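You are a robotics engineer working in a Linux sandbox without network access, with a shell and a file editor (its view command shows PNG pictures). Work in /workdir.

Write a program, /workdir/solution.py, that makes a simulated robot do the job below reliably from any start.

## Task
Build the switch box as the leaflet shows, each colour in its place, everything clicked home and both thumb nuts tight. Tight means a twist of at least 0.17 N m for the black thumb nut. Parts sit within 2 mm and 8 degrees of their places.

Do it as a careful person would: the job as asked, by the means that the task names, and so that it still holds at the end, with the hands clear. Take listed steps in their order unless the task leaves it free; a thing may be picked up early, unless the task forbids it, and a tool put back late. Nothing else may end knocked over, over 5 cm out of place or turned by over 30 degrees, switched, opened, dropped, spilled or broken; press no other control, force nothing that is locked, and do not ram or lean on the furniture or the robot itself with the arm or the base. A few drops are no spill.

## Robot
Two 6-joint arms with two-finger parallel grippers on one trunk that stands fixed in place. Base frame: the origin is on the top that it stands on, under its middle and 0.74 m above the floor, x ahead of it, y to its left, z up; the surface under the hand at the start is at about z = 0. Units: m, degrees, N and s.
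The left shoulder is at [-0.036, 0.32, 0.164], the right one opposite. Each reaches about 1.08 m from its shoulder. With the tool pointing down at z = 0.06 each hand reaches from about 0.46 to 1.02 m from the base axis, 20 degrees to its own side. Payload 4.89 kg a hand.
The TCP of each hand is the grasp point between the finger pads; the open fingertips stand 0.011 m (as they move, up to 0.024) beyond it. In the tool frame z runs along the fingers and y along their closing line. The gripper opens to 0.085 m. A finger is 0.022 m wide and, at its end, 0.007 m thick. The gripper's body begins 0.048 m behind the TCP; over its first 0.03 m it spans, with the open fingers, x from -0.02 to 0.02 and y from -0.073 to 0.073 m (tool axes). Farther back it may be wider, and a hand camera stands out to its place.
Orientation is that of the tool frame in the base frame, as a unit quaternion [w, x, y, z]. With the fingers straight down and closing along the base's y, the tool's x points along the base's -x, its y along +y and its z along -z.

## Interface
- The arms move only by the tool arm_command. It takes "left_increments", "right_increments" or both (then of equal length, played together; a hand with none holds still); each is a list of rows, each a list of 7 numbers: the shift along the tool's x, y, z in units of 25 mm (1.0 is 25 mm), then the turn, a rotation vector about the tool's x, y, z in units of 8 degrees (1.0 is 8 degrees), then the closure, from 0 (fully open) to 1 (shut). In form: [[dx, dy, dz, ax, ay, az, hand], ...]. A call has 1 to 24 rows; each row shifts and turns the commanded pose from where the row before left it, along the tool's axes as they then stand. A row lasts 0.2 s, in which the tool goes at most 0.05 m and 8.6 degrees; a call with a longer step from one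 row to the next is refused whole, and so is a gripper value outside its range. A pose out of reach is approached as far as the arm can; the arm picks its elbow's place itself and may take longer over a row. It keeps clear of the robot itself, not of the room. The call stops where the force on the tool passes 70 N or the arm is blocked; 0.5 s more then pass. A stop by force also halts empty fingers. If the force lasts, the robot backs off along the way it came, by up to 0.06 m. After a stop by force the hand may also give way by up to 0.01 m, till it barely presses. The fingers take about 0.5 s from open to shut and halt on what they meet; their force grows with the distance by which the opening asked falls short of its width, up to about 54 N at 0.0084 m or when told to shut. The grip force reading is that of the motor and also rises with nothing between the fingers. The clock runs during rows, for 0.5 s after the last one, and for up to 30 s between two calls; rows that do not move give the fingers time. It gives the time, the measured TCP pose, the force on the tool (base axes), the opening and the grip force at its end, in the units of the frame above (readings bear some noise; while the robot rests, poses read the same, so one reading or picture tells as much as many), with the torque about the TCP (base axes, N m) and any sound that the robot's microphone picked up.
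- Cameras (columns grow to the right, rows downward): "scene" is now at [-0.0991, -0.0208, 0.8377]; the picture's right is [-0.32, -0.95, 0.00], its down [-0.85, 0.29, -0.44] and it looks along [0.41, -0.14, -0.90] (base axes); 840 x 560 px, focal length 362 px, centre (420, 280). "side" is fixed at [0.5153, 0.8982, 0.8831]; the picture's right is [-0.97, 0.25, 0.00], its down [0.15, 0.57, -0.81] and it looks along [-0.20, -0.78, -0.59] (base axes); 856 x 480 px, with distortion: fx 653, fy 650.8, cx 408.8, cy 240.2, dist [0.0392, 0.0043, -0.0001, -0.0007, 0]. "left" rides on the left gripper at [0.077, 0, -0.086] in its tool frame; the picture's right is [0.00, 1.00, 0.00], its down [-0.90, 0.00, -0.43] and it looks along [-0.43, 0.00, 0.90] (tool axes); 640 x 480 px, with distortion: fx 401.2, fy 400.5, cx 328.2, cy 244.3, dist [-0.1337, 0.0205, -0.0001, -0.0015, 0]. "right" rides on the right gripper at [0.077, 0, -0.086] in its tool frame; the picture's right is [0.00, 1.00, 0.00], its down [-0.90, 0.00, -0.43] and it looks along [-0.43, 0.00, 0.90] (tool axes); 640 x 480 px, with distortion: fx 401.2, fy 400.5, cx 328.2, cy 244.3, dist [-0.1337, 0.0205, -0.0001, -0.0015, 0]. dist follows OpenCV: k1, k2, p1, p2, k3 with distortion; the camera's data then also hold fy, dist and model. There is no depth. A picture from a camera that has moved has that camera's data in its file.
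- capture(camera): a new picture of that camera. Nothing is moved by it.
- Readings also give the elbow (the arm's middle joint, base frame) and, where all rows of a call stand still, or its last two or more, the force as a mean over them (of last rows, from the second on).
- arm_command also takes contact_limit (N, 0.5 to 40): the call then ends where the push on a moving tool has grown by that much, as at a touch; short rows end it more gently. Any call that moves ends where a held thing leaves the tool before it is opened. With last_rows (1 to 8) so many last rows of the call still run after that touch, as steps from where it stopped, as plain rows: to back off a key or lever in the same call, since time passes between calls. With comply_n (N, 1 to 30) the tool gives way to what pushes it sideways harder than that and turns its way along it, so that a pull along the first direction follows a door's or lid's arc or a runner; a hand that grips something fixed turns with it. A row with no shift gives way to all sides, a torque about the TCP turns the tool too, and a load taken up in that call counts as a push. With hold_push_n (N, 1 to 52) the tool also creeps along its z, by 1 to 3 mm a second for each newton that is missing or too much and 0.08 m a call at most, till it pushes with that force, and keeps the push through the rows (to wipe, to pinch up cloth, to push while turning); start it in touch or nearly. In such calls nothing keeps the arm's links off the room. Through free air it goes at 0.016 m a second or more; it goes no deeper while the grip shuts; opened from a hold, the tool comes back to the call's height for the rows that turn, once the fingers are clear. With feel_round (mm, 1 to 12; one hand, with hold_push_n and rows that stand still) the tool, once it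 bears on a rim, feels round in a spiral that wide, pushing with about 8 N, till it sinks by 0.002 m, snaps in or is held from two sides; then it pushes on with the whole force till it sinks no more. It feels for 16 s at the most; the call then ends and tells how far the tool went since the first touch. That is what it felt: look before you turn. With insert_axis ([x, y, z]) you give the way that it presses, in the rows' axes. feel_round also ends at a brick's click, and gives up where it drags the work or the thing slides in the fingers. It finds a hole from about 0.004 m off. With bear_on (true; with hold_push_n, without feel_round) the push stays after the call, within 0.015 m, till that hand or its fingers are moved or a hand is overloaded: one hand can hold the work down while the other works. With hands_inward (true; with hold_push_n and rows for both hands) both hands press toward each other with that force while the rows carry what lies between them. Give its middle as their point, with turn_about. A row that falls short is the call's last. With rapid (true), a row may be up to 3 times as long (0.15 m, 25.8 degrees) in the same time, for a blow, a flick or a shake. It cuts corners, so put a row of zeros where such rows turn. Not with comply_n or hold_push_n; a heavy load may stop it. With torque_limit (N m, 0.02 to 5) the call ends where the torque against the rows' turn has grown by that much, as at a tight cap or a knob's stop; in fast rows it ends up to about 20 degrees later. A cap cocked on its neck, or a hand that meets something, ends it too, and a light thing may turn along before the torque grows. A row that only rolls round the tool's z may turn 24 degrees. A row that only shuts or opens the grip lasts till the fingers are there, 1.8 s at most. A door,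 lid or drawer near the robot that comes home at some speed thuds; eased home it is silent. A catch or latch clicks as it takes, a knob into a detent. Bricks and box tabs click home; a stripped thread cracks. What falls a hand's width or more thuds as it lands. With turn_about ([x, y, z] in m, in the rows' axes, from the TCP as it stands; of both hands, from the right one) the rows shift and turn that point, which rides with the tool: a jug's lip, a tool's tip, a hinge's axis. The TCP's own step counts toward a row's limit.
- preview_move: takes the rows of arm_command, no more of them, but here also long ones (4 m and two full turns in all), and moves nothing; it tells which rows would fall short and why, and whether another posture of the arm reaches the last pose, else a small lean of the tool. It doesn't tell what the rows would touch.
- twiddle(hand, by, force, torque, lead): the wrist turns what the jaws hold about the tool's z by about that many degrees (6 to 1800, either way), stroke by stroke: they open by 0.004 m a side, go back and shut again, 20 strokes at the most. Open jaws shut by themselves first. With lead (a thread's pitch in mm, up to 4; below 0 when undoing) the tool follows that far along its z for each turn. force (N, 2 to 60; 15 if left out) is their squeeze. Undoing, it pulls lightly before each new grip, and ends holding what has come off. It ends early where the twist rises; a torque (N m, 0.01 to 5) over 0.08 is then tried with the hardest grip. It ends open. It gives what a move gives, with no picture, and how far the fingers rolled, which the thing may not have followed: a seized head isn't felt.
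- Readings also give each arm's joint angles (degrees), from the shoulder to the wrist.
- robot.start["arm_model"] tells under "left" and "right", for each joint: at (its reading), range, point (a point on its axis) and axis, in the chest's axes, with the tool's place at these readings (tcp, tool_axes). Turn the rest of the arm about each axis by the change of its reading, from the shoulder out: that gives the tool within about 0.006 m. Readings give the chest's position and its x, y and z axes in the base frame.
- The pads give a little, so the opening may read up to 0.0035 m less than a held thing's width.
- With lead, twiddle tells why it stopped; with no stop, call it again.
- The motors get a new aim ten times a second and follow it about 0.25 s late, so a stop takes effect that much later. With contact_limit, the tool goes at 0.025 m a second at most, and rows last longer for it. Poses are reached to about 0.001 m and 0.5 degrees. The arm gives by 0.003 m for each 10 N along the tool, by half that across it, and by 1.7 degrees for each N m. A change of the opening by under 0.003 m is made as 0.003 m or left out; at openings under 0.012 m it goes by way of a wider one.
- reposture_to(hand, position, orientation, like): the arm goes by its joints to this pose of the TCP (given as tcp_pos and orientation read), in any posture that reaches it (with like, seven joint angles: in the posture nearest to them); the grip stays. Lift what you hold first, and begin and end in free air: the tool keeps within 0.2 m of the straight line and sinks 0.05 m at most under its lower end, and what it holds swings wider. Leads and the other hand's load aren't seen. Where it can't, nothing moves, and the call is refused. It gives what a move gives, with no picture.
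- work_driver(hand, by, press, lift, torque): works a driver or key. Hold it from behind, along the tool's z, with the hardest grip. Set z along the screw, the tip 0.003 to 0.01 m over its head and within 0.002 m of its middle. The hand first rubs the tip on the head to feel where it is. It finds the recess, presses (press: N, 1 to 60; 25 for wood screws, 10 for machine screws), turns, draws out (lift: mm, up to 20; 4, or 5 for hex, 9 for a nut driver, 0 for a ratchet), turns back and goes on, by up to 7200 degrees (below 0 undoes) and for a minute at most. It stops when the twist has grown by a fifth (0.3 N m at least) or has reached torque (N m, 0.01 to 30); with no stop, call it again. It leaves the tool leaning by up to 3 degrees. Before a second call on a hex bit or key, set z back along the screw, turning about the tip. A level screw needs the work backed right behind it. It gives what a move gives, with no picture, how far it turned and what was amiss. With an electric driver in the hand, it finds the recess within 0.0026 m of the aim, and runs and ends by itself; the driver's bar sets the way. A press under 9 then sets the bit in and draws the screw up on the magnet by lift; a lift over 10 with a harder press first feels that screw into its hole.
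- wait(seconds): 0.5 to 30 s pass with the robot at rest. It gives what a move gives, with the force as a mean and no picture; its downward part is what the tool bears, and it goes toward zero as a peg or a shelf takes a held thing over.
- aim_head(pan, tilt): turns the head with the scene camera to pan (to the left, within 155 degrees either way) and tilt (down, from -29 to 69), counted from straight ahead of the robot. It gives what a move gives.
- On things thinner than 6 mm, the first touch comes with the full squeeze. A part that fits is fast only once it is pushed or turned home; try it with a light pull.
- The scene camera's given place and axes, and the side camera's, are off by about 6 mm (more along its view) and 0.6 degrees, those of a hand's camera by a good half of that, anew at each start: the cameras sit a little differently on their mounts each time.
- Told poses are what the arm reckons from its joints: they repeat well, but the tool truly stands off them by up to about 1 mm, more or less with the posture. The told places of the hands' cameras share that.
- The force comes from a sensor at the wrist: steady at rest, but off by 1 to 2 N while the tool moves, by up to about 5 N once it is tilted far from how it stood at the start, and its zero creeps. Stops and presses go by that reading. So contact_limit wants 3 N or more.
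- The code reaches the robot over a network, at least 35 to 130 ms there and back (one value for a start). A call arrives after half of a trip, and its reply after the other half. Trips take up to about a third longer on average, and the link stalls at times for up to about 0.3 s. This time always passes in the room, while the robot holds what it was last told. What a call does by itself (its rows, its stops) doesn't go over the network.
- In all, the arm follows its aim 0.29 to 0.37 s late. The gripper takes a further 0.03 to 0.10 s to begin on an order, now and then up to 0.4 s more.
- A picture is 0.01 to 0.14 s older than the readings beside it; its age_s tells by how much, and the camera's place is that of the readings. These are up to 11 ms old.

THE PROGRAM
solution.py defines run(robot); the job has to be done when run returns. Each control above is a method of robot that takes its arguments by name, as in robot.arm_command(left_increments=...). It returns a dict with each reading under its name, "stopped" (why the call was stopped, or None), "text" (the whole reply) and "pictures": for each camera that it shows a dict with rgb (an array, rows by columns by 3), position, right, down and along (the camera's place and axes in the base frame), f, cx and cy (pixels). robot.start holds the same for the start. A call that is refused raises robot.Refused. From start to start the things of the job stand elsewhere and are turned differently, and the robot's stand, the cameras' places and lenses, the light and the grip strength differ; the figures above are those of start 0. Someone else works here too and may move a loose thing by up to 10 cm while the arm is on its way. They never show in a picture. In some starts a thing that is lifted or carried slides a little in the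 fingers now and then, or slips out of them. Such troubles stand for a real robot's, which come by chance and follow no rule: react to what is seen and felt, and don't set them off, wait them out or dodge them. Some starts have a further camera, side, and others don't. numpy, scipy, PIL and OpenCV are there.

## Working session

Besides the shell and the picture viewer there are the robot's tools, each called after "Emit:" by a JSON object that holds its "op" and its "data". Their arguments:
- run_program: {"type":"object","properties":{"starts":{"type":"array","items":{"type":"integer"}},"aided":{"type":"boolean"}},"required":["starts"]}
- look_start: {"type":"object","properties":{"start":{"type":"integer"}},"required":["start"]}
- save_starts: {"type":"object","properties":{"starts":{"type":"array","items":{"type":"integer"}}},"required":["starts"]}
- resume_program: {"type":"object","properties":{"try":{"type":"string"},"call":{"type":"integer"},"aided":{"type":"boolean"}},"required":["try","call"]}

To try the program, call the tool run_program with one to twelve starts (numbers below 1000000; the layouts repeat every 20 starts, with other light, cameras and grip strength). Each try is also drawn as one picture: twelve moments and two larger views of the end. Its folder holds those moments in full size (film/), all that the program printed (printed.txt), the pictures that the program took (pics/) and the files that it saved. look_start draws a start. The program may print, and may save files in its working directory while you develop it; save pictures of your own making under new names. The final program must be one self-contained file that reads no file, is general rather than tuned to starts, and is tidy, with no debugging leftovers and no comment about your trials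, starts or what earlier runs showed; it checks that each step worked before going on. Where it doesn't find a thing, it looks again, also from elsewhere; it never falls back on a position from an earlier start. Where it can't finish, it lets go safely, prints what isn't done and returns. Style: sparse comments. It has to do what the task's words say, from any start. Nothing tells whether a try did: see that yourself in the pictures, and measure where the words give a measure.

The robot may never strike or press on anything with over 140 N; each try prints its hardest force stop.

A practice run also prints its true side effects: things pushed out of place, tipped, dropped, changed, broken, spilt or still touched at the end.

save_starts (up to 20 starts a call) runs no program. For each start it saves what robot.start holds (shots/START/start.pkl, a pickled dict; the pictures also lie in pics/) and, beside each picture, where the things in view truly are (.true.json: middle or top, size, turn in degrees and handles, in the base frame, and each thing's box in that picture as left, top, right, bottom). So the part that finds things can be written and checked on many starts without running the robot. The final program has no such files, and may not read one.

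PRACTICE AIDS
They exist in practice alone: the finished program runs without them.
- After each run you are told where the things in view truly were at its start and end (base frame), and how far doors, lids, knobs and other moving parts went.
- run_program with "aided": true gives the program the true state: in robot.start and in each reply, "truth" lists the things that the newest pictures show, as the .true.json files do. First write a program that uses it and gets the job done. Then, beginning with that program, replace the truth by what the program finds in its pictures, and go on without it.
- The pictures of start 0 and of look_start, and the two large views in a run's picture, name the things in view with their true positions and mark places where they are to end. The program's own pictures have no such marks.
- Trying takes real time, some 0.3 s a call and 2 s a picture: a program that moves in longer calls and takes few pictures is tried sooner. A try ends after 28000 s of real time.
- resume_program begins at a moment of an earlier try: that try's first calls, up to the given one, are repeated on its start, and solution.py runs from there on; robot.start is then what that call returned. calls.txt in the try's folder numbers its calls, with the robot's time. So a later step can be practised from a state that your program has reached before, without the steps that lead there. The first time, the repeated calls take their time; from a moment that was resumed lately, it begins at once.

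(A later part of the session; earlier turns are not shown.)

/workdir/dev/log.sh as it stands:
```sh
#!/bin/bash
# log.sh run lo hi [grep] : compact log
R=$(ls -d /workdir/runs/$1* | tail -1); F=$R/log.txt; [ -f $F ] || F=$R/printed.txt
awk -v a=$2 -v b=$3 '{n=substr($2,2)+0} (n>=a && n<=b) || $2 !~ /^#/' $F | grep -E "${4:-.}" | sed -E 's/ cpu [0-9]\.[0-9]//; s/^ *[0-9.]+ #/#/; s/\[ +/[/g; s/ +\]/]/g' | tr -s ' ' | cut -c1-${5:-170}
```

Emit:
{"op": "run_program", "data": {"starts": [42,44,45,47,48,49,53,55]}}

```text
start 42: the program ran to its end; ended at 2883 s after 2153 calls; force stops 0; side effects: none; picture: runs/024_start42/film.png
truly, at the start (base frame, m): steel chassis middle [0.305, 0.14, 0.036], turned -90.0 degrees; grey cover middle [0.302, 0.463, 0.028], turned 115.0 degrees; brown blade fuse middle [0.373, 0.008, 0.002], turned -37.0 degrees; red blade fuse middle [0.362, 0.131, 0.002], turned 25.0 degrees; blue blade fuse middle [0.37, -0.292, 0.002], turned 60.0 degrees; yellow blade fuse middle [0.136, -0.111, 0.002], turned -131.0 degrees; plug-in relay middle [0.437, -0.028, 0.008], turned -103.0 degrees; black thumb nut middle [0.178, 0.052, 0.008], turned 33.0 degrees; black thumb nut middle [0.222, -0.11, 0.008], turned 36.0 degrees; panel voltmeter middle [0.309, -0.043, 0.024], turned -171.0 degrees; red rocker switch middle [0.133, -0.185, 0.007], turned -87.0 degrees; green rocker switch middle [0.409, 0.175, 0.007], turned 24.0 degrees; yellow rocker switch middle [0.068, 0.061, 0.007], turned -97.0 degrees; blue rocker switch middle [0.434, 0.236, 0.007], turned -104.0 degrees; red pilot lamp middle [0.456, 0.182, 0.006], turned -1.0 degrees; green pilot lamp middle [0.18, 0.149, 0.006], turned 92.0 degrees
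truly, at the end (base frame, m): steel chassis middle [0.307, 0.13, 0.036], turned -96.0 degrees; grey cover middle [0.307, 0.13, 0.033], turned -96.0 degrees; brown blade fuse middle [0.3, 0.068, 0.017], turned -96.0 degrees; red blade fuse middle [0.305, 0.116, 0.017], turned -96.0 degrees; blue blade fuse middle [0.308, 0.14, 0.017], turned -96.0 degrees; yellow blade fuse middle [0.303, 0.092, 0.017], turned -96.0 degrees; plug-in relay middle [0.313, 0.182, 0.023], turned -96.0 degrees; black thumb nut middle [0.317, 0.226, 0.069], turned 2.0 degrees; black thumb nut middle [0.297, 0.034, 0.069], turned -3.0 degrees; panel voltmeter middle [0.313, 0.181, 0.055], turned -96.0 degrees; red rocker switch middle [0.299, 0.135, 0.055], turned -96.0 degrees; green rocker switch middle [0.296, 0.111, 0.055], turned -97.0 degrees; yellow rocker switch middle [0.293, 0.087, 0.055], turned -97.0 degrees; blue rocker switch middle [0.291, 0.063, 0.055], turned -96.0 degrees; red pilot lamp middle [0.324, 0.132, 0.058], turned 169.0 degrees; green pilot lamp middle [0.322, 0.108, 0.058], turned -85.0 degrees
yellow fuse: the grip missed
brown fuse: the grip missed
brown fuse: the grip missed
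brown fuse: the grip missed
cover: it does not go down
first nut: it is not home
second nut: it is not home
The switch box is built.

start 44: the program ran to its end; ended at 2331 s after 1752 calls; force stops 0; side effects: none; picture: runs/024_start44/film.png
truly, at the start (base frame, m): steel chassis middle [0.238, 0.132, 0.036], turned -170.0 degrees; grey cover middle [0.27, 0.323, 0.028], turned 177.0 degrees; brown blade fuse middle [0.391, -0.036, 0.002], turned -33.0 degrees; red blade fuse middle [0.471, -0.043, 0.002], turned 40.0 degrees; blue blade fuse middle [0.258, 0.024, 0.002], turned 57.0 degrees; yellow blade fuse middle [0.335, -0.022, 0.002], turned -123.0 degrees; plug-in relay middle [0.465, -0.116, 0.008], turned -34.0 degrees; black thumb nut middle [0.433, -0.295, 0.008], turned 9.0 degrees; black thumb nut middle [0.425, -0.353, 0.008], turned 83.0 degrees; panel voltmeter middle [0.203, -0.226, 0.011], turned 112.0 degrees; red rocker switch middle [0.418, 0.146, 0.007], turned -10.0 degrees; green rocker switch middle [0.273, -0.079, 0.007], turned -141.0 degrees; yellow rocker switch middle [0.373, -0.421, 0.007], turned 70.0 degrees; blue rocker switch middle [0.155, -0.051, 0.007], turned 103.0 degrees; red pilot lamp middle [0.463, 0.016, 0.006], turned 37.0 degrees; green pilot lamp middle [0.288, -0.036, 0.006], turned -171.0 degrees
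truly, at the end (base frame, m): steel chassis middle [0.231, 0.129, 0.036], turned -173.0 degrees; grey cover middle [0.231, 0.129, 0.033], turned -173.0 degrees; brown blade fuse middle [0.169, 0.122, 0.017], turned -173.0 degrees; red blade fuse middle [0.217, 0.128, 0.017], turned -173.0 degrees; blue blade fuse middle [0.241, 0.131, 0.017], turned -173.0 degrees; yellow blade fuse middle [0.193, 0.124, 0.017], turned -173.0 degrees; plug-in relay middle [0.282, 0.136, 0.023], turned -173.0 degrees; black thumb nut middle [0.327, 0.142, 0.069], turned 92.0 degrees; black thumb nut middle [0.314, 0.045, 0.008], turned 154.0 degrees; panel voltmeter middle [0.203, -0.226, 0.011], turned 112.0 degrees; red rocker switch middle [0.418, 0.146, 0.007], turned -10.0 degrees; green rocker switch middle [0.273, -0.079, 0.007], turned -141.0 degrees; yellow rocker switch middle [0.373, -0.421, 0.007], turned 70.0 degrees; blue rocker switch middle [0.155, -0.051, 0.007], turned 103.0 degrees; red pilot lamp middle [0.463, 0.016, 0.006], turned 37.0 degrees; green pilot lamp middle [0.288, -0.036, 0.006], turned -171.0 degrees
first nut: it is not home
first nut: it is not home
first nut: it is not home
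first nut: it is not home
first nut: it does not go in
first nut: it sits badly in the hand
first nut: it does not go in
first nut: it sits badly in the hand
first nut: it does not go in
first nut: it does not go in
Not done: first nut, second nut, meter, red rocker, green rocker, yellow rocker, blue rocker, red lamp, green lamp, yellow lamp, blue lamp

start 45: the program ran to its end; ended at 3469 s after 2213 calls; force stops 0; side effects: none; picture: runs/024_start45/film.png
truly, at the start (base frame, m): steel chassis middle [0.402, 0.132, 0.036], turned -110.0 degrees; grey cover middle [0.254, 0.417, 0.028], turned -64.0 degrees; brown blade fuse middle [0.142, -0.152, 0.002], turned -168.0 degrees; red blade fuse middle [0.187, 0.14, 0.002], turned -72.0 degrees; blue blade fuse middle [0.443, -0.206, 0.002], turned 148.0 degrees; yellow blade fuse middle [0.107, -0.049, 0.002], turned -1.0 degrees; plug-in relay middle [0.097, 0.075, 0.008], turned 1.0 degrees; black thumb nut middle [0.308, -0.287, 0.008], turned 87.0 degrees; black thumb nut middle [0.287, -0.053, 0.021], turned 177.0 degrees; panel voltmeter middle [0.399, -0.038, 0.019], turned 5.0 degrees; red rocker switch middle [0.254, 0.112, 0.007], turned 114.0 degrees; green rocker switch middle [0.369, -0.295, 0.007], turned 80.0 degrees; blue rocker switch middle [0.164, -0.069, 0.007], turned 140.0 degrees; red pilot lamp middle [0.151, 0.088, 0.006], turned -131.0 degrees; green pilot lamp middle [0.505, -0.222, 0.006], turned 180.0 degrees; yellow pilot lamp middle [0.264, -0.022, 0.006], turned 170.0 degrees
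truly, at the end (base frame, m): steel chassis middle [0.412, 0.116, 0.036], turned -121.0 degrees; grey cover middle [0.412, 0.116, 0.033], turned -121.0 degrees; red blade fuse middle [0.405, 0.104, 0.017], turned -121.0 degrees; blue blade fuse middle [0.417, 0.125, 0.017], turned -121.0 degrees; yellow blade fuse middle [0.392, 0.084, 0.017], turned -121.0 degrees; black thumb nut middle [0.462, 0.199, 0.069], turned -111.0 degrees; black thumb nut middle [0.362, 0.033, 0.069], turned 127.0 degrees; panel voltmeter middle [0.439, 0.16, 0.055], turned -121.0 degrees; red rocker switch middle [0.406, 0.124, 0.055], turned -121.0 degrees; green rocker switch middle [0.394, 0.103, 0.055], turned -122.0 degrees; blue rocker switch middle [0.369, 0.062, 0.055], turned -122.0 degrees; red pilot lamp middle [0.428, 0.11, 0.058], turned 151.0 degrees; green pilot lamp middle [0.416, 0.09, 0.058], turned 63.0 degrees; yellow pilot lamp middle [0.261, -0.023, 0.006], turned -123.0 degrees; blue pilot lamp middle [0.257, 0.038, 0.006], turned 43.0 degrees; housing carton middle [0.635, -0.61, 0.04], turned -86.0 degrees
yellow fuse: it sits badly in the hand
first nut: it is not home
meter: the box is not where it was
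blue rocker: no clear way
yellow lamp: it could not be sighted
yellow lamp: it could not be sighted
yellow lamp: it could not be sighted
yellow lamp: it could not be sighted
yellow lamp: it could not be sighted
yellow lamp: it could not be sighted
yellow lamp: it could not be sighted
yellow lamp: it could not be sighted
yellow lamp: it could not be sighted
yellow lamp: it could not be sighted
Not done: yellow lamp, blue lamp

start 47: the program ran to its end; ended at 2863 s after 2021 calls; force stops 0; side effects: none; picture: runs/024_start47/film.png
truly, at the start (base frame, m): steel chassis middle [0.252, 0.184, 0.036], turned -169.0 degrees; grey cover middle [0.364, 0.415, 0.028], turned -14.0 degrees; brown blade fuse middle [0.455, -0.005, 0.002], turned -48.0 degrees; red blade fuse middle [0.236, -0.247, 0.002], turned -17.0 degrees; blue blade fuse middle [0.525, -0.199, 0.002], turned -77.0 degrees; yellow blade fuse middle [0.443, 0.128, 0.002], turned -101.0 degrees; plug-in relay middle [0.361, 0.089, 0.008], turned -20.0 degrees; black thumb nut middle [0.436, -0.159, 0.008], turned -99.0 degrees; black thumb nut middle [0.458, 0.071, 0.008], turned 47.0 degrees; panel voltmeter middle [0.381, -0.29, 0.011], turned -162.0 degrees; red rocker switch middle [0.172, -0.012, 0.007], turned 34.0 degrees; green rocker switch middle [0.448, -0.054, 0.007], turned -81.0 degrees; yellow rocker switch middle [0.303, 0.046, 0.007], turned 87.0 degrees; blue rocker switch middle [0.245, -0.013, 0.007], turned -19.0 degrees; red pilot lamp middle [0.253, -0.294, 0.006], turned 114.0 degrees; green pilot lamp middle [0.2, 0.056, 0.006], turned 140.0 degrees
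truly, at the end (base frame, m): steel chassis middle [0.251, 0.18, 0.036], turned -174.0 degrees; grey cover middle [0.251, 0.18, 0.033], turned -174.0 degrees; brown blade fuse middle [0.189, 0.174, 0.017], turned -174.0 degrees; yellow blade fuse middle [0.213, 0.177, 0.017], turned -174.0 degrees; plug-in relay middle [0.303, 0.186, 0.023], turned -174.0 degrees; black thumb nut middle [0.347, 0.191, 0.069], turned 56.0 degrees; black thumb nut middle [0.424, 0.034, 0.008], turned 83.0 degrees; panel voltmeter middle [0.381, -0.29, 0.011], turned -162.0 degrees; red rocker switch middle [0.172, -0.012, 0.007], turned 34.0 degrees; green rocker switch middle [0.448, -0.054, 0.007], turned -81.0 degrees; yellow rocker switch middle [0.303, 0.046, 0.007], turned 87.0 degrees; blue rocker switch middle [0.245, -0.013, 0.007], turned -19.0 degrees; red pilot lamp middle [0.253, -0.294, 0.006], turned 114.0 degrees; green pilot lamp middle [0.2, 0.056, 0.006], turned 140.0 degrees; yellow pilot lamp middle [0.258, 0.059, 0.006], turned 3.0 degrees; blue pilot lamp middle [0.366, 0.007, 0.006], turned 117.0 degrees
first nut: it is not home
first nut: it is not home
first nut: it is not home
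first nut: it is not home
first nut: it does not go in
first nut: it does not go in
first nut: it does not go in
first nut: it does not go in
first nut: it does not go in
first nut: it does not go in
Not done: first nut, second nut, meter, red rocker, green rocker, yellow rocker, blue rocker, red lamp, green lamp, yellow lamp, blue lamp

start 48: the program ran to its end; ended at 373 s after 214 calls; force stops 0; side effects: none; picture: runs/024_start48/film.png
truly, at the start (base frame, m): steel chassis middle [0.235, 0.114, 0.036], turned 178.0 degrees; grey cover middle [0.35, 0.325, 0.028], turned -161.0 degrees; brown blade fuse middle [0.14, -0.072, 0.002], turned -71.0 degrees; red blade fuse middle [0.434, 0.067, 0.002], turned -111.0 degrees; blue blade fuse middle [0.331, -0.353, 0.002], turned -79.0 degrees; yellow blade fuse middle [0.247, 0.208, 0.002], turned 57.0 degrees; plug-in relay middle [0.345, -0.02, 0.008], turned -33.0 degrees; black thumb nut middle [0.202, -0.007, 0.008], turned -7.0 degrees; black thumb nut middle [0.245, -0.073, 0.01], turned -129.0 degrees; panel voltmeter middle [0.466, -0.008, 0.011], turned 137.0 degrees; red rocker switch middle [0.329, 0.039, 0.007], turned 174.0 degrees; green rocker switch middle [0.176, -0.293, 0.007], turned -7.0 degrees; yellow rocker switch middle [0.24, -0.236, 0.01], turned 177.0 degrees; blue rocker switch middle [0.276, 0.019, 0.007], turned -7.0 degrees; red pilot lamp middle [0.31, 0.178, 0.006], turned 136.0 degrees; green pilot lamp middle [0.086, -0.047, 0.006], turned -134.0 degrees
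truly, at the end (base frame, m): steel chassis middle [0.235, 0.114, 0.036], turned 178.0 degrees; grey cover middle [0.35, 0.325, 0.028], turned -161.0 degrees; brown blade fuse middle [0.14, -0.072, 0.002], turned -71.0 degrees; red blade fuse middle [0.264, 0.127, 0.007], turned -104.0 degrees; blue blade fuse middle [0.245, 0.113, 0.017], turned 178.0 degrees; yellow blade fuse middle [0.247, 0.208, 0.002], turned 57.0 degrees; plug-in relay middle [0.345, -0.02, 0.008], turned -33.0 degrees; black thumb nut middle [0.202, -0.007, 0.008], turned -7.0 degrees; black thumb nut middle [0.245, -0.073, 0.01], turned -129.0 degrees; panel voltmeter middle [0.466, -0.008, 0.011], turned 137.0 degrees; red rocker switch middle [0.329, 0.039, 0.007], turned 174.0 degrees; green rocker switch middle [0.176, -0.293, 0.007], turned -7.0 degrees; yellow rocker switch middle [0.24, -0.236, 0.01], turned 177.0 degrees; blue rocker switch middle [0.276, 0.019, 0.007], turned -7.0 degrees; red pilot lamp middle [0.31, 0.178, 0.006], turned 136.0 degrees; green pilot lamp middle [0.086, -0.047, 0.006], turned -134.0 degrees
red fuse: it slipped out of the fingers
red fuse: no way to grip it
red fuse: no way to grip it
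red fuse: no way to grip it
red fuse: no way to grip it
red fuse: no way to grip it
red fuse: no way to grip it
red fuse: no way to grip it
red fuse: no way to grip it
red fuse: no way to grip it
Not done: red fuse, yellow fuse, brown fuse, relay, cover, first nut, second nut, meter, red rocker, green rocker, yellow rocker, blue rocker, red lamp, green lamp, yellow lamp, blue lamp

start 49: the program ran to its end; ended at 3718 s after 2934 calls; force stops 0; side effects: none; picture: runs/024_start49/film.png
truly, at the start (base frame, m): steel chassis middle [0.262, 0.068, 0.036], turned 35.0 degrees; grey cover middle [0.279, 0.43, 0.028], turned -91.0 degrees; brown blade fuse middle [0.369, -0.053, 0.016], turned -178.0 degrees; red blade fuse middle [0.211, -0.059, 0.002], turned 24.0 degrees; blue blade fuse middle [0.484, -0.069, 0.002], turned 2.0 degrees; yellow blade fuse middle [0.447, -0.195, 0.002], turned 24.0 degrees; plug-in relay middle [0.138, -0.064, 0.008], turned -152.0 degrees; black thumb nut middle [0.213, -0.098, 0.008], turned 12.0 degrees; black thumb nut middle [0.387, -0.277, 0.008], turned -100.0 degrees; panel voltmeter middle [0.428, -0.095, 0.011], turned 143.0 degrees; red rocker switch middle [0.195, -0.179, 0.007], turned 101.0 degrees; green rocker switch middle [0.325, -0.285, 0.007], turned -141.0 degrees; yellow rocker switch middle [0.411, 0.084, 0.007], turned 86.0 degrees; blue rocker switch middle [0.381, 0.199, 0.007], turned -81.0 degrees; red pilot lamp middle [0.515, -0.123, 0.006], turned 125.0 degrees; green pilot lamp middle [0.257, 0.273, 0.006], turned 33.0 degrees
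truly, at the end (base frame, m): steel chassis middle [0.272, 0.038, 0.036], turned 15.0 degrees; grey cover middle [0.272, 0.038, 0.033], turned 15.0 degrees; brown blade fuse middle [0.332, 0.054, 0.017], turned -165.0 degrees; red blade fuse middle [0.286, 0.041, 0.017], turned 15.0 degrees; blue blade fuse middle [0.263, 0.035, 0.017], turned 15.0 degrees; yellow blade fuse middle [0.309, 0.048, 0.017], turned 15.0 degrees; plug-in relay middle [0.222, 0.024, 0.023], turned 15.0 degrees; black thumb nut middle [0.179, 0.013, 0.069], turned -18.0 degrees; black thumb nut middle [0.366, 0.063, 0.069], turned -132.0 degrees; panel voltmeter middle [0.222, 0.025, 0.055], turned 15.0 degrees; red rocker switch middle [0.27, 0.028, 0.055], turned 16.0 degrees; green rocker switch middle [0.293, 0.035, 0.055], turned 15.0 degrees; yellow rocker switch middle [0.317, 0.041, 0.055], turned 14.0 degrees; blue rocker switch middle [0.34, 0.047, 0.055], turned 15.0 degrees; red pilot lamp middle [0.264, 0.053, 0.058], turned 109.0 degrees; green pilot lamp middle [0.287, 0.06, 0.058], turned -162.0 degrees
yellow fuse: the grip missed
brown fuse: it slipped out of the fingers
brown fuse: it slipped out of the fingers
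cover: it does not go down
cover: it does not go down
cover: it does not go down
first nut: it is not home
first nut: it is not home
first nut: it is not home
second nut: the box is not where it was
second nut: it is not home
second nut: it is not home
yellow rocker: the grip missed
The switch box is built.

start 53: the program ran to its end; ended at 3442 s after 2679 calls; force stops 0; side effects: none; picture: runs/024_start53/film.png
truly, at the start (base frame, m): steel chassis middle [0.195, 0.173, 0.036], turned -45.0 degrees; grey cover middle [0.358, 0.161, 0.028], turned -93.0 degrees; brown blade fuse middle [0.422, -0.012, 0.002], turned 16.0 degrees; red blade fuse middle [0.055, -0.067, 0.002], turned 95.0 degrees; blue blade fuse middle [0.375, -0.037, 0.002], turned -134.0 degrees; yellow blade fuse middle [0.105, 0.033, 0.002], turned -167.0 degrees; plug-in relay middle [0.161, -0.06, 0.008], turned 163.0 degrees; black thumb nut middle [0.276, -0.267, 0.008], turned -168.0 degrees; black thumb nut middle [0.394, -0.257, 0.008], turned -46.0 degrees; panel voltmeter middle [0.276, 0.005, 0.011], turned -135.0 degrees; red rocker switch middle [0.446, -0.126, 0.007], turned -33.0 degrees; green rocker switch middle [0.352, 0.021, 0.007], turned -97.0 degrees; yellow rocker switch middle [0.375, -0.193, 0.007], turned -67.0 degrees; blue rocker switch middle [0.055, -0.156, 0.007], turned 155.0 degrees; red pilot lamp middle [0.093, -0.023, 0.006], turned -42.0 degrees; green pilot lamp middle [0.509, -0.015, 0.006], turned -163.0 degrees
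truly, at the end (base frame, m): steel chassis middle [0.19, 0.172, 0.036], turned -54.0 degrees; grey cover middle [0.19, 0.171, 0.033], turned -54.0 degrees; brown blade fuse middle [0.226, 0.121, 0.017], turned -54.0 degrees; red blade fuse middle [0.198, 0.16, 0.017], turned -54.0 degrees; blue blade fuse middle [0.184, 0.18, 0.017], turned -54.0 degrees; yellow blade fuse middle [0.212, 0.141, 0.017], turned -54.0 degrees; plug-in relay middle [0.159, 0.214, 0.023], turned -54.0 degrees; black thumb nut middle [0.247, 0.093, 0.069], turned -43.0 degrees; black thumb nut middle [0.133, 0.25, 0.069], turned 23.0 degrees; panel voltmeter middle [0.16, 0.213, 0.055], turned -54.0 degrees; red rocker switch middle [0.181, 0.169, 0.055], turned -54.0 degrees; green rocker switch middle [0.195, 0.15, 0.055], turned -54.0 degrees; yellow rocker switch middle [0.209, 0.13, 0.055], turned -53.0 degrees; blue rocker switch middle [0.223, 0.111, 0.055], turned -54.0 degrees; red pilot lamp middle [0.202, 0.185, 0.058], turned 124.0 degrees; green pilot lamp middle [0.216, 0.165, 0.058], turned -134.0 degrees
blue fuse: out of reach
first nut: it is not home
second nut: it is not home
second nut: it is not home
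second nut: it is not home
second nut: it is not home
The switch box is built.

start 55: the program ran to its end; ended at 1220 s after 762 calls; force stops 0; side effects: none; picture: runs/024_start55/film.png
truly, at the start (base frame, m): steel chassis middle [0.305, 0.09, 0.036], turned -90.0 degrees; grey cover middle [0.274, 0.31, 0.028], turned -150.0 degrees; brown blade fuse middle [0.37, 0.039, 0.002], turned -104.0 degrees; red blade fuse middle [0.384, -0.002, 0.002], turned 173.0 degrees; blue blade fuse middle [0.233, -0.176, 0.002], turned 178.0 degrees; yellow blade fuse middle [0.387, -0.336, 0.002], turned -126.0 degrees; plug-in relay middle [0.194, -0.315, 0.008], turned -94.0 degrees; black thumb nut middle [0.31, -0.185, 0.021], turned -29.0 degrees; black thumb nut middle [0.425, -0.283, 0.008], turned -6.0 degrees; panel voltmeter middle [0.196, -0.171, 0.011], turned 82.0 degrees; red rocker switch middle [0.559, -0.148, 0.007], turned 24.0 degrees; green rocker switch middle [0.226, -0.387, 0.007], turned -98.0 degrees; yellow rocker switch middle [0.139, 0.065, 0.007], turned 13.0 degrees; blue rocker switch middle [0.478, -0.271, 0.007], turned -127.0 degrees; red pilot lamp middle [0.446, -0.07, 0.006], turned 27.0 degrees; green pilot lamp middle [0.22, 0.054, 0.006], turned 95.0 degrees
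truly, at the end (base frame, m): steel chassis middle [0.201, -0.07, 0.041], turned -81.0 degrees; grey cover middle [0.137, 0.242, 0.028], turned -41.0 degrees; brown blade fuse middle [0.214, -0.13, 0.027], turned 99.0 degrees; red blade fuse middle [0.206, -0.083, 0.023], turned -81.0 degrees; blue blade fuse middle [0.202, -0.059, 0.022], turned -81.0 degrees; yellow blade fuse middle [0.209, -0.107, 0.023], turned -81.0 degrees; plug-in relay middle [0.195, -0.019, 0.028], turned -81.0 degrees; black thumb nut middle [0.31, -0.185, 0.021], turned -29.0 degrees; black thumb nut middle [0.425, -0.283, 0.008], turned -6.0 degrees; panel voltmeter middle [0.188, -0.218, 0.011], turned 71.0 degrees; red rocker switch middle [0.559, -0.148, 0.007], turned 24.0 degrees; green rocker switch middle [0.226, -0.387, 0.007], turned -98.0 degrees; yellow rocker switch middle [0.139, 0.065, 0.007], turned 13.0 degrees; blue rocker switch middle [0.478, -0.271, 0.007], turned -127.0 degrees; red pilot lamp middle [0.446, -0.07, 0.006], turned 27.0 degrees; green pilot lamp middle [0.24, 0.048, 0.006], turned -29.0 degrees
red fuse: the grip missed
brown fuse: it slipped out of the fingers
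brown fuse: it is not home
brown fuse: it could not be sighted
brown fuse: it could not be sighted
brown fuse: it is not home
brown fuse: it is not home
brown fuse: it is not home
cover: the box is not where it was
cover: the box is not where it was
cover: no clear way
cover: the box is not where it was
cover: no clear way
cover: the box is not where it was
cover: no clear way
cover: no clear way
cover: no clear way
cover: the box is not where it was
clearing away: no clear way
clearing away: no clear way
Not done: cover, first nut, second nut, meter, red rocker, green rocker, yellow rocker, blue rocker, red lamp, green lamp, yellow lamp, blue lamp
```

```bash
cd /workdir; R=024_start44; n=$(grep -m1 "===== first nut" runs/$R/log.txt | awk '{print substr($2,2)}'); dev/log.sh $R $((n+20)) $((n+330)) "twiddle|twist8|tighten|!|SETBACK|left " 150 | cut -c1-150 | head -70
```

```text
#312 left 10.64 side [-0.75 0.2] F [-0.1 0.4 -0.3]
#316 left 7.64 side [0.22 -0.08] F [-0.2 0.8 -0.8]
#316 enter left first nut -> True
#316 left 7.64 side [0.22 -0.08] F [-0.2 0.8 -0.8]
#322 ! fingers rolled: 900.0
#322 twiddle left -> (0.002,None)
#325 ! fingers rolled: 900.0
#325 twiddle left -> (0.003,None)
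#328 ! the twist at the wrist rose to the torque asked for fingers rolled: 341.0
#328 twiddle left -> (0.002,str)
#338 twist8 -0.011 F [-0.4 0.5 -0.9] j6 12 z 91.90
#359 twist8 0.046 F [1.8 0.9 3.7] j6 -12 z 91.60
#383 twist8 0.024 F [0.6 0.4 2.7] j6 -44 z 90.60
#395 twist8 0.096 F [-0.6 0.7 6.1] j6 -52 z 90.50
#407 twist8 0.095 F [-1.8 0.3 5.7] j6 -60 z 90.20
#423 twist8 0.048 F [-2. 1.8 4.8] j6 -76 z 89.70
#433 tighten left first nut -> 0.107
#443 twist8 -0.029 F [-0.1 0.6 -1.2] j6 12 z 92.00
#460 twist8 0.021 F [-1.8 -0.2 7.8] j6 -4 z 91.50
#488 twist8 0.123 F [-0.8 0. 1.4] j6 -44 z 90.60
#500 twist8 0.089 F [3.7 1.4 4.] j6 -52 z 90.10
#520 twist8 0.118 F [-2.6 1.5 7.7] j6 -76 z 89.40
#532 twist8 0.115 F [0.5 1.5 5.6] j6 -84 z 89.30
#544 twist8 0.062 F [4.2 0.8 2.] j6 -92 z 89.10
#546 tighten left first nut -> 0.151
#556 twist8 -0.033 F [0.1 0.4 -1.3] j6 12 z 92.30
#569 twist8 0.071 F [-1. 0.6 3.2] j6 4 z 92.00
#593 twist8 0.105 F [1.1 1.3 3.6] j6 -28 z 90.50
#613 twist8 0.131 F [-0.5 1.3 5.9] j6 -52 z 89.60
#615 tighten left first nut -> 0.164
#615 screw_down left first nut -> False
#616 SETBACK first nut it is not home
```

```bash
cd /workdir; ls; ls src dev runs | head -120; wc -l src/*.py
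```

```text
__pycache__
dev
pics
runs
shots
solution.py
src
start0
tmp
dev:
ba.py
base0.py
base1.py
build.sh
cam.py
close0.py
data.py
exp1.py
fake.py
fakes.sh
last.sh
lay.py
log.sh
meas.py
mont.py
ov.py
shots.py
sub.py
survey0.py
t_big.py
t_cal.py
t_chart.py
t_col.py
t_col2.py
t_find.py
t_fing.py
t_give.py
t_grip.py
t_kin.py
t_land.py
t_large.py
t_noise.py
t_noise2.py
t_nut.py
t_parts.py
t_pole.py
t_room.py
t_see.py
t_tray.py
t_tune.py
trace.py
why.py
x_fuse.py
x_map.py

runs:
002_start14
003_start14
004_start14
005_start14
006_start14
007_start14
008_start14
009_start14
010_start14
011_start14
012_start14
013_start14
014_start14
015_start0
015_start13
015_start5
016_start20
016_start21
016_start22
016_start23
016_start24
016_start25
016_start26
016_start27
016_start28
016_start29
017_start30
017_start31
017_start32
017_start33
017_start34
017_start35
017_start36
017_start37
017_start38
017_start39
018_start22
018_start23
019_start22
019_start24
020_start22
020_start23
021_start22
021_start24
021_start27
022_start24
023_start27
024_start42
024_start44
024_start45
024_start47
024_start48
024_start49
024_start53
024_start55

src:
a_core.py
b_kin.py
c_shapes.py
d_view.py
e_find.py
f_hand.py
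g_bench.py
h_grasp.py
i_job.py
   180 src/a_core.py
   109 src/b_kin.py
   100 src/c_shapes.py
   164 src/d_view.py
   242 src/e_find.py
   310 src/f_hand.py
   213 src/g_bench.py
   236 src/h_grasp.py
   439 src/i_job.py
  1993 total
```

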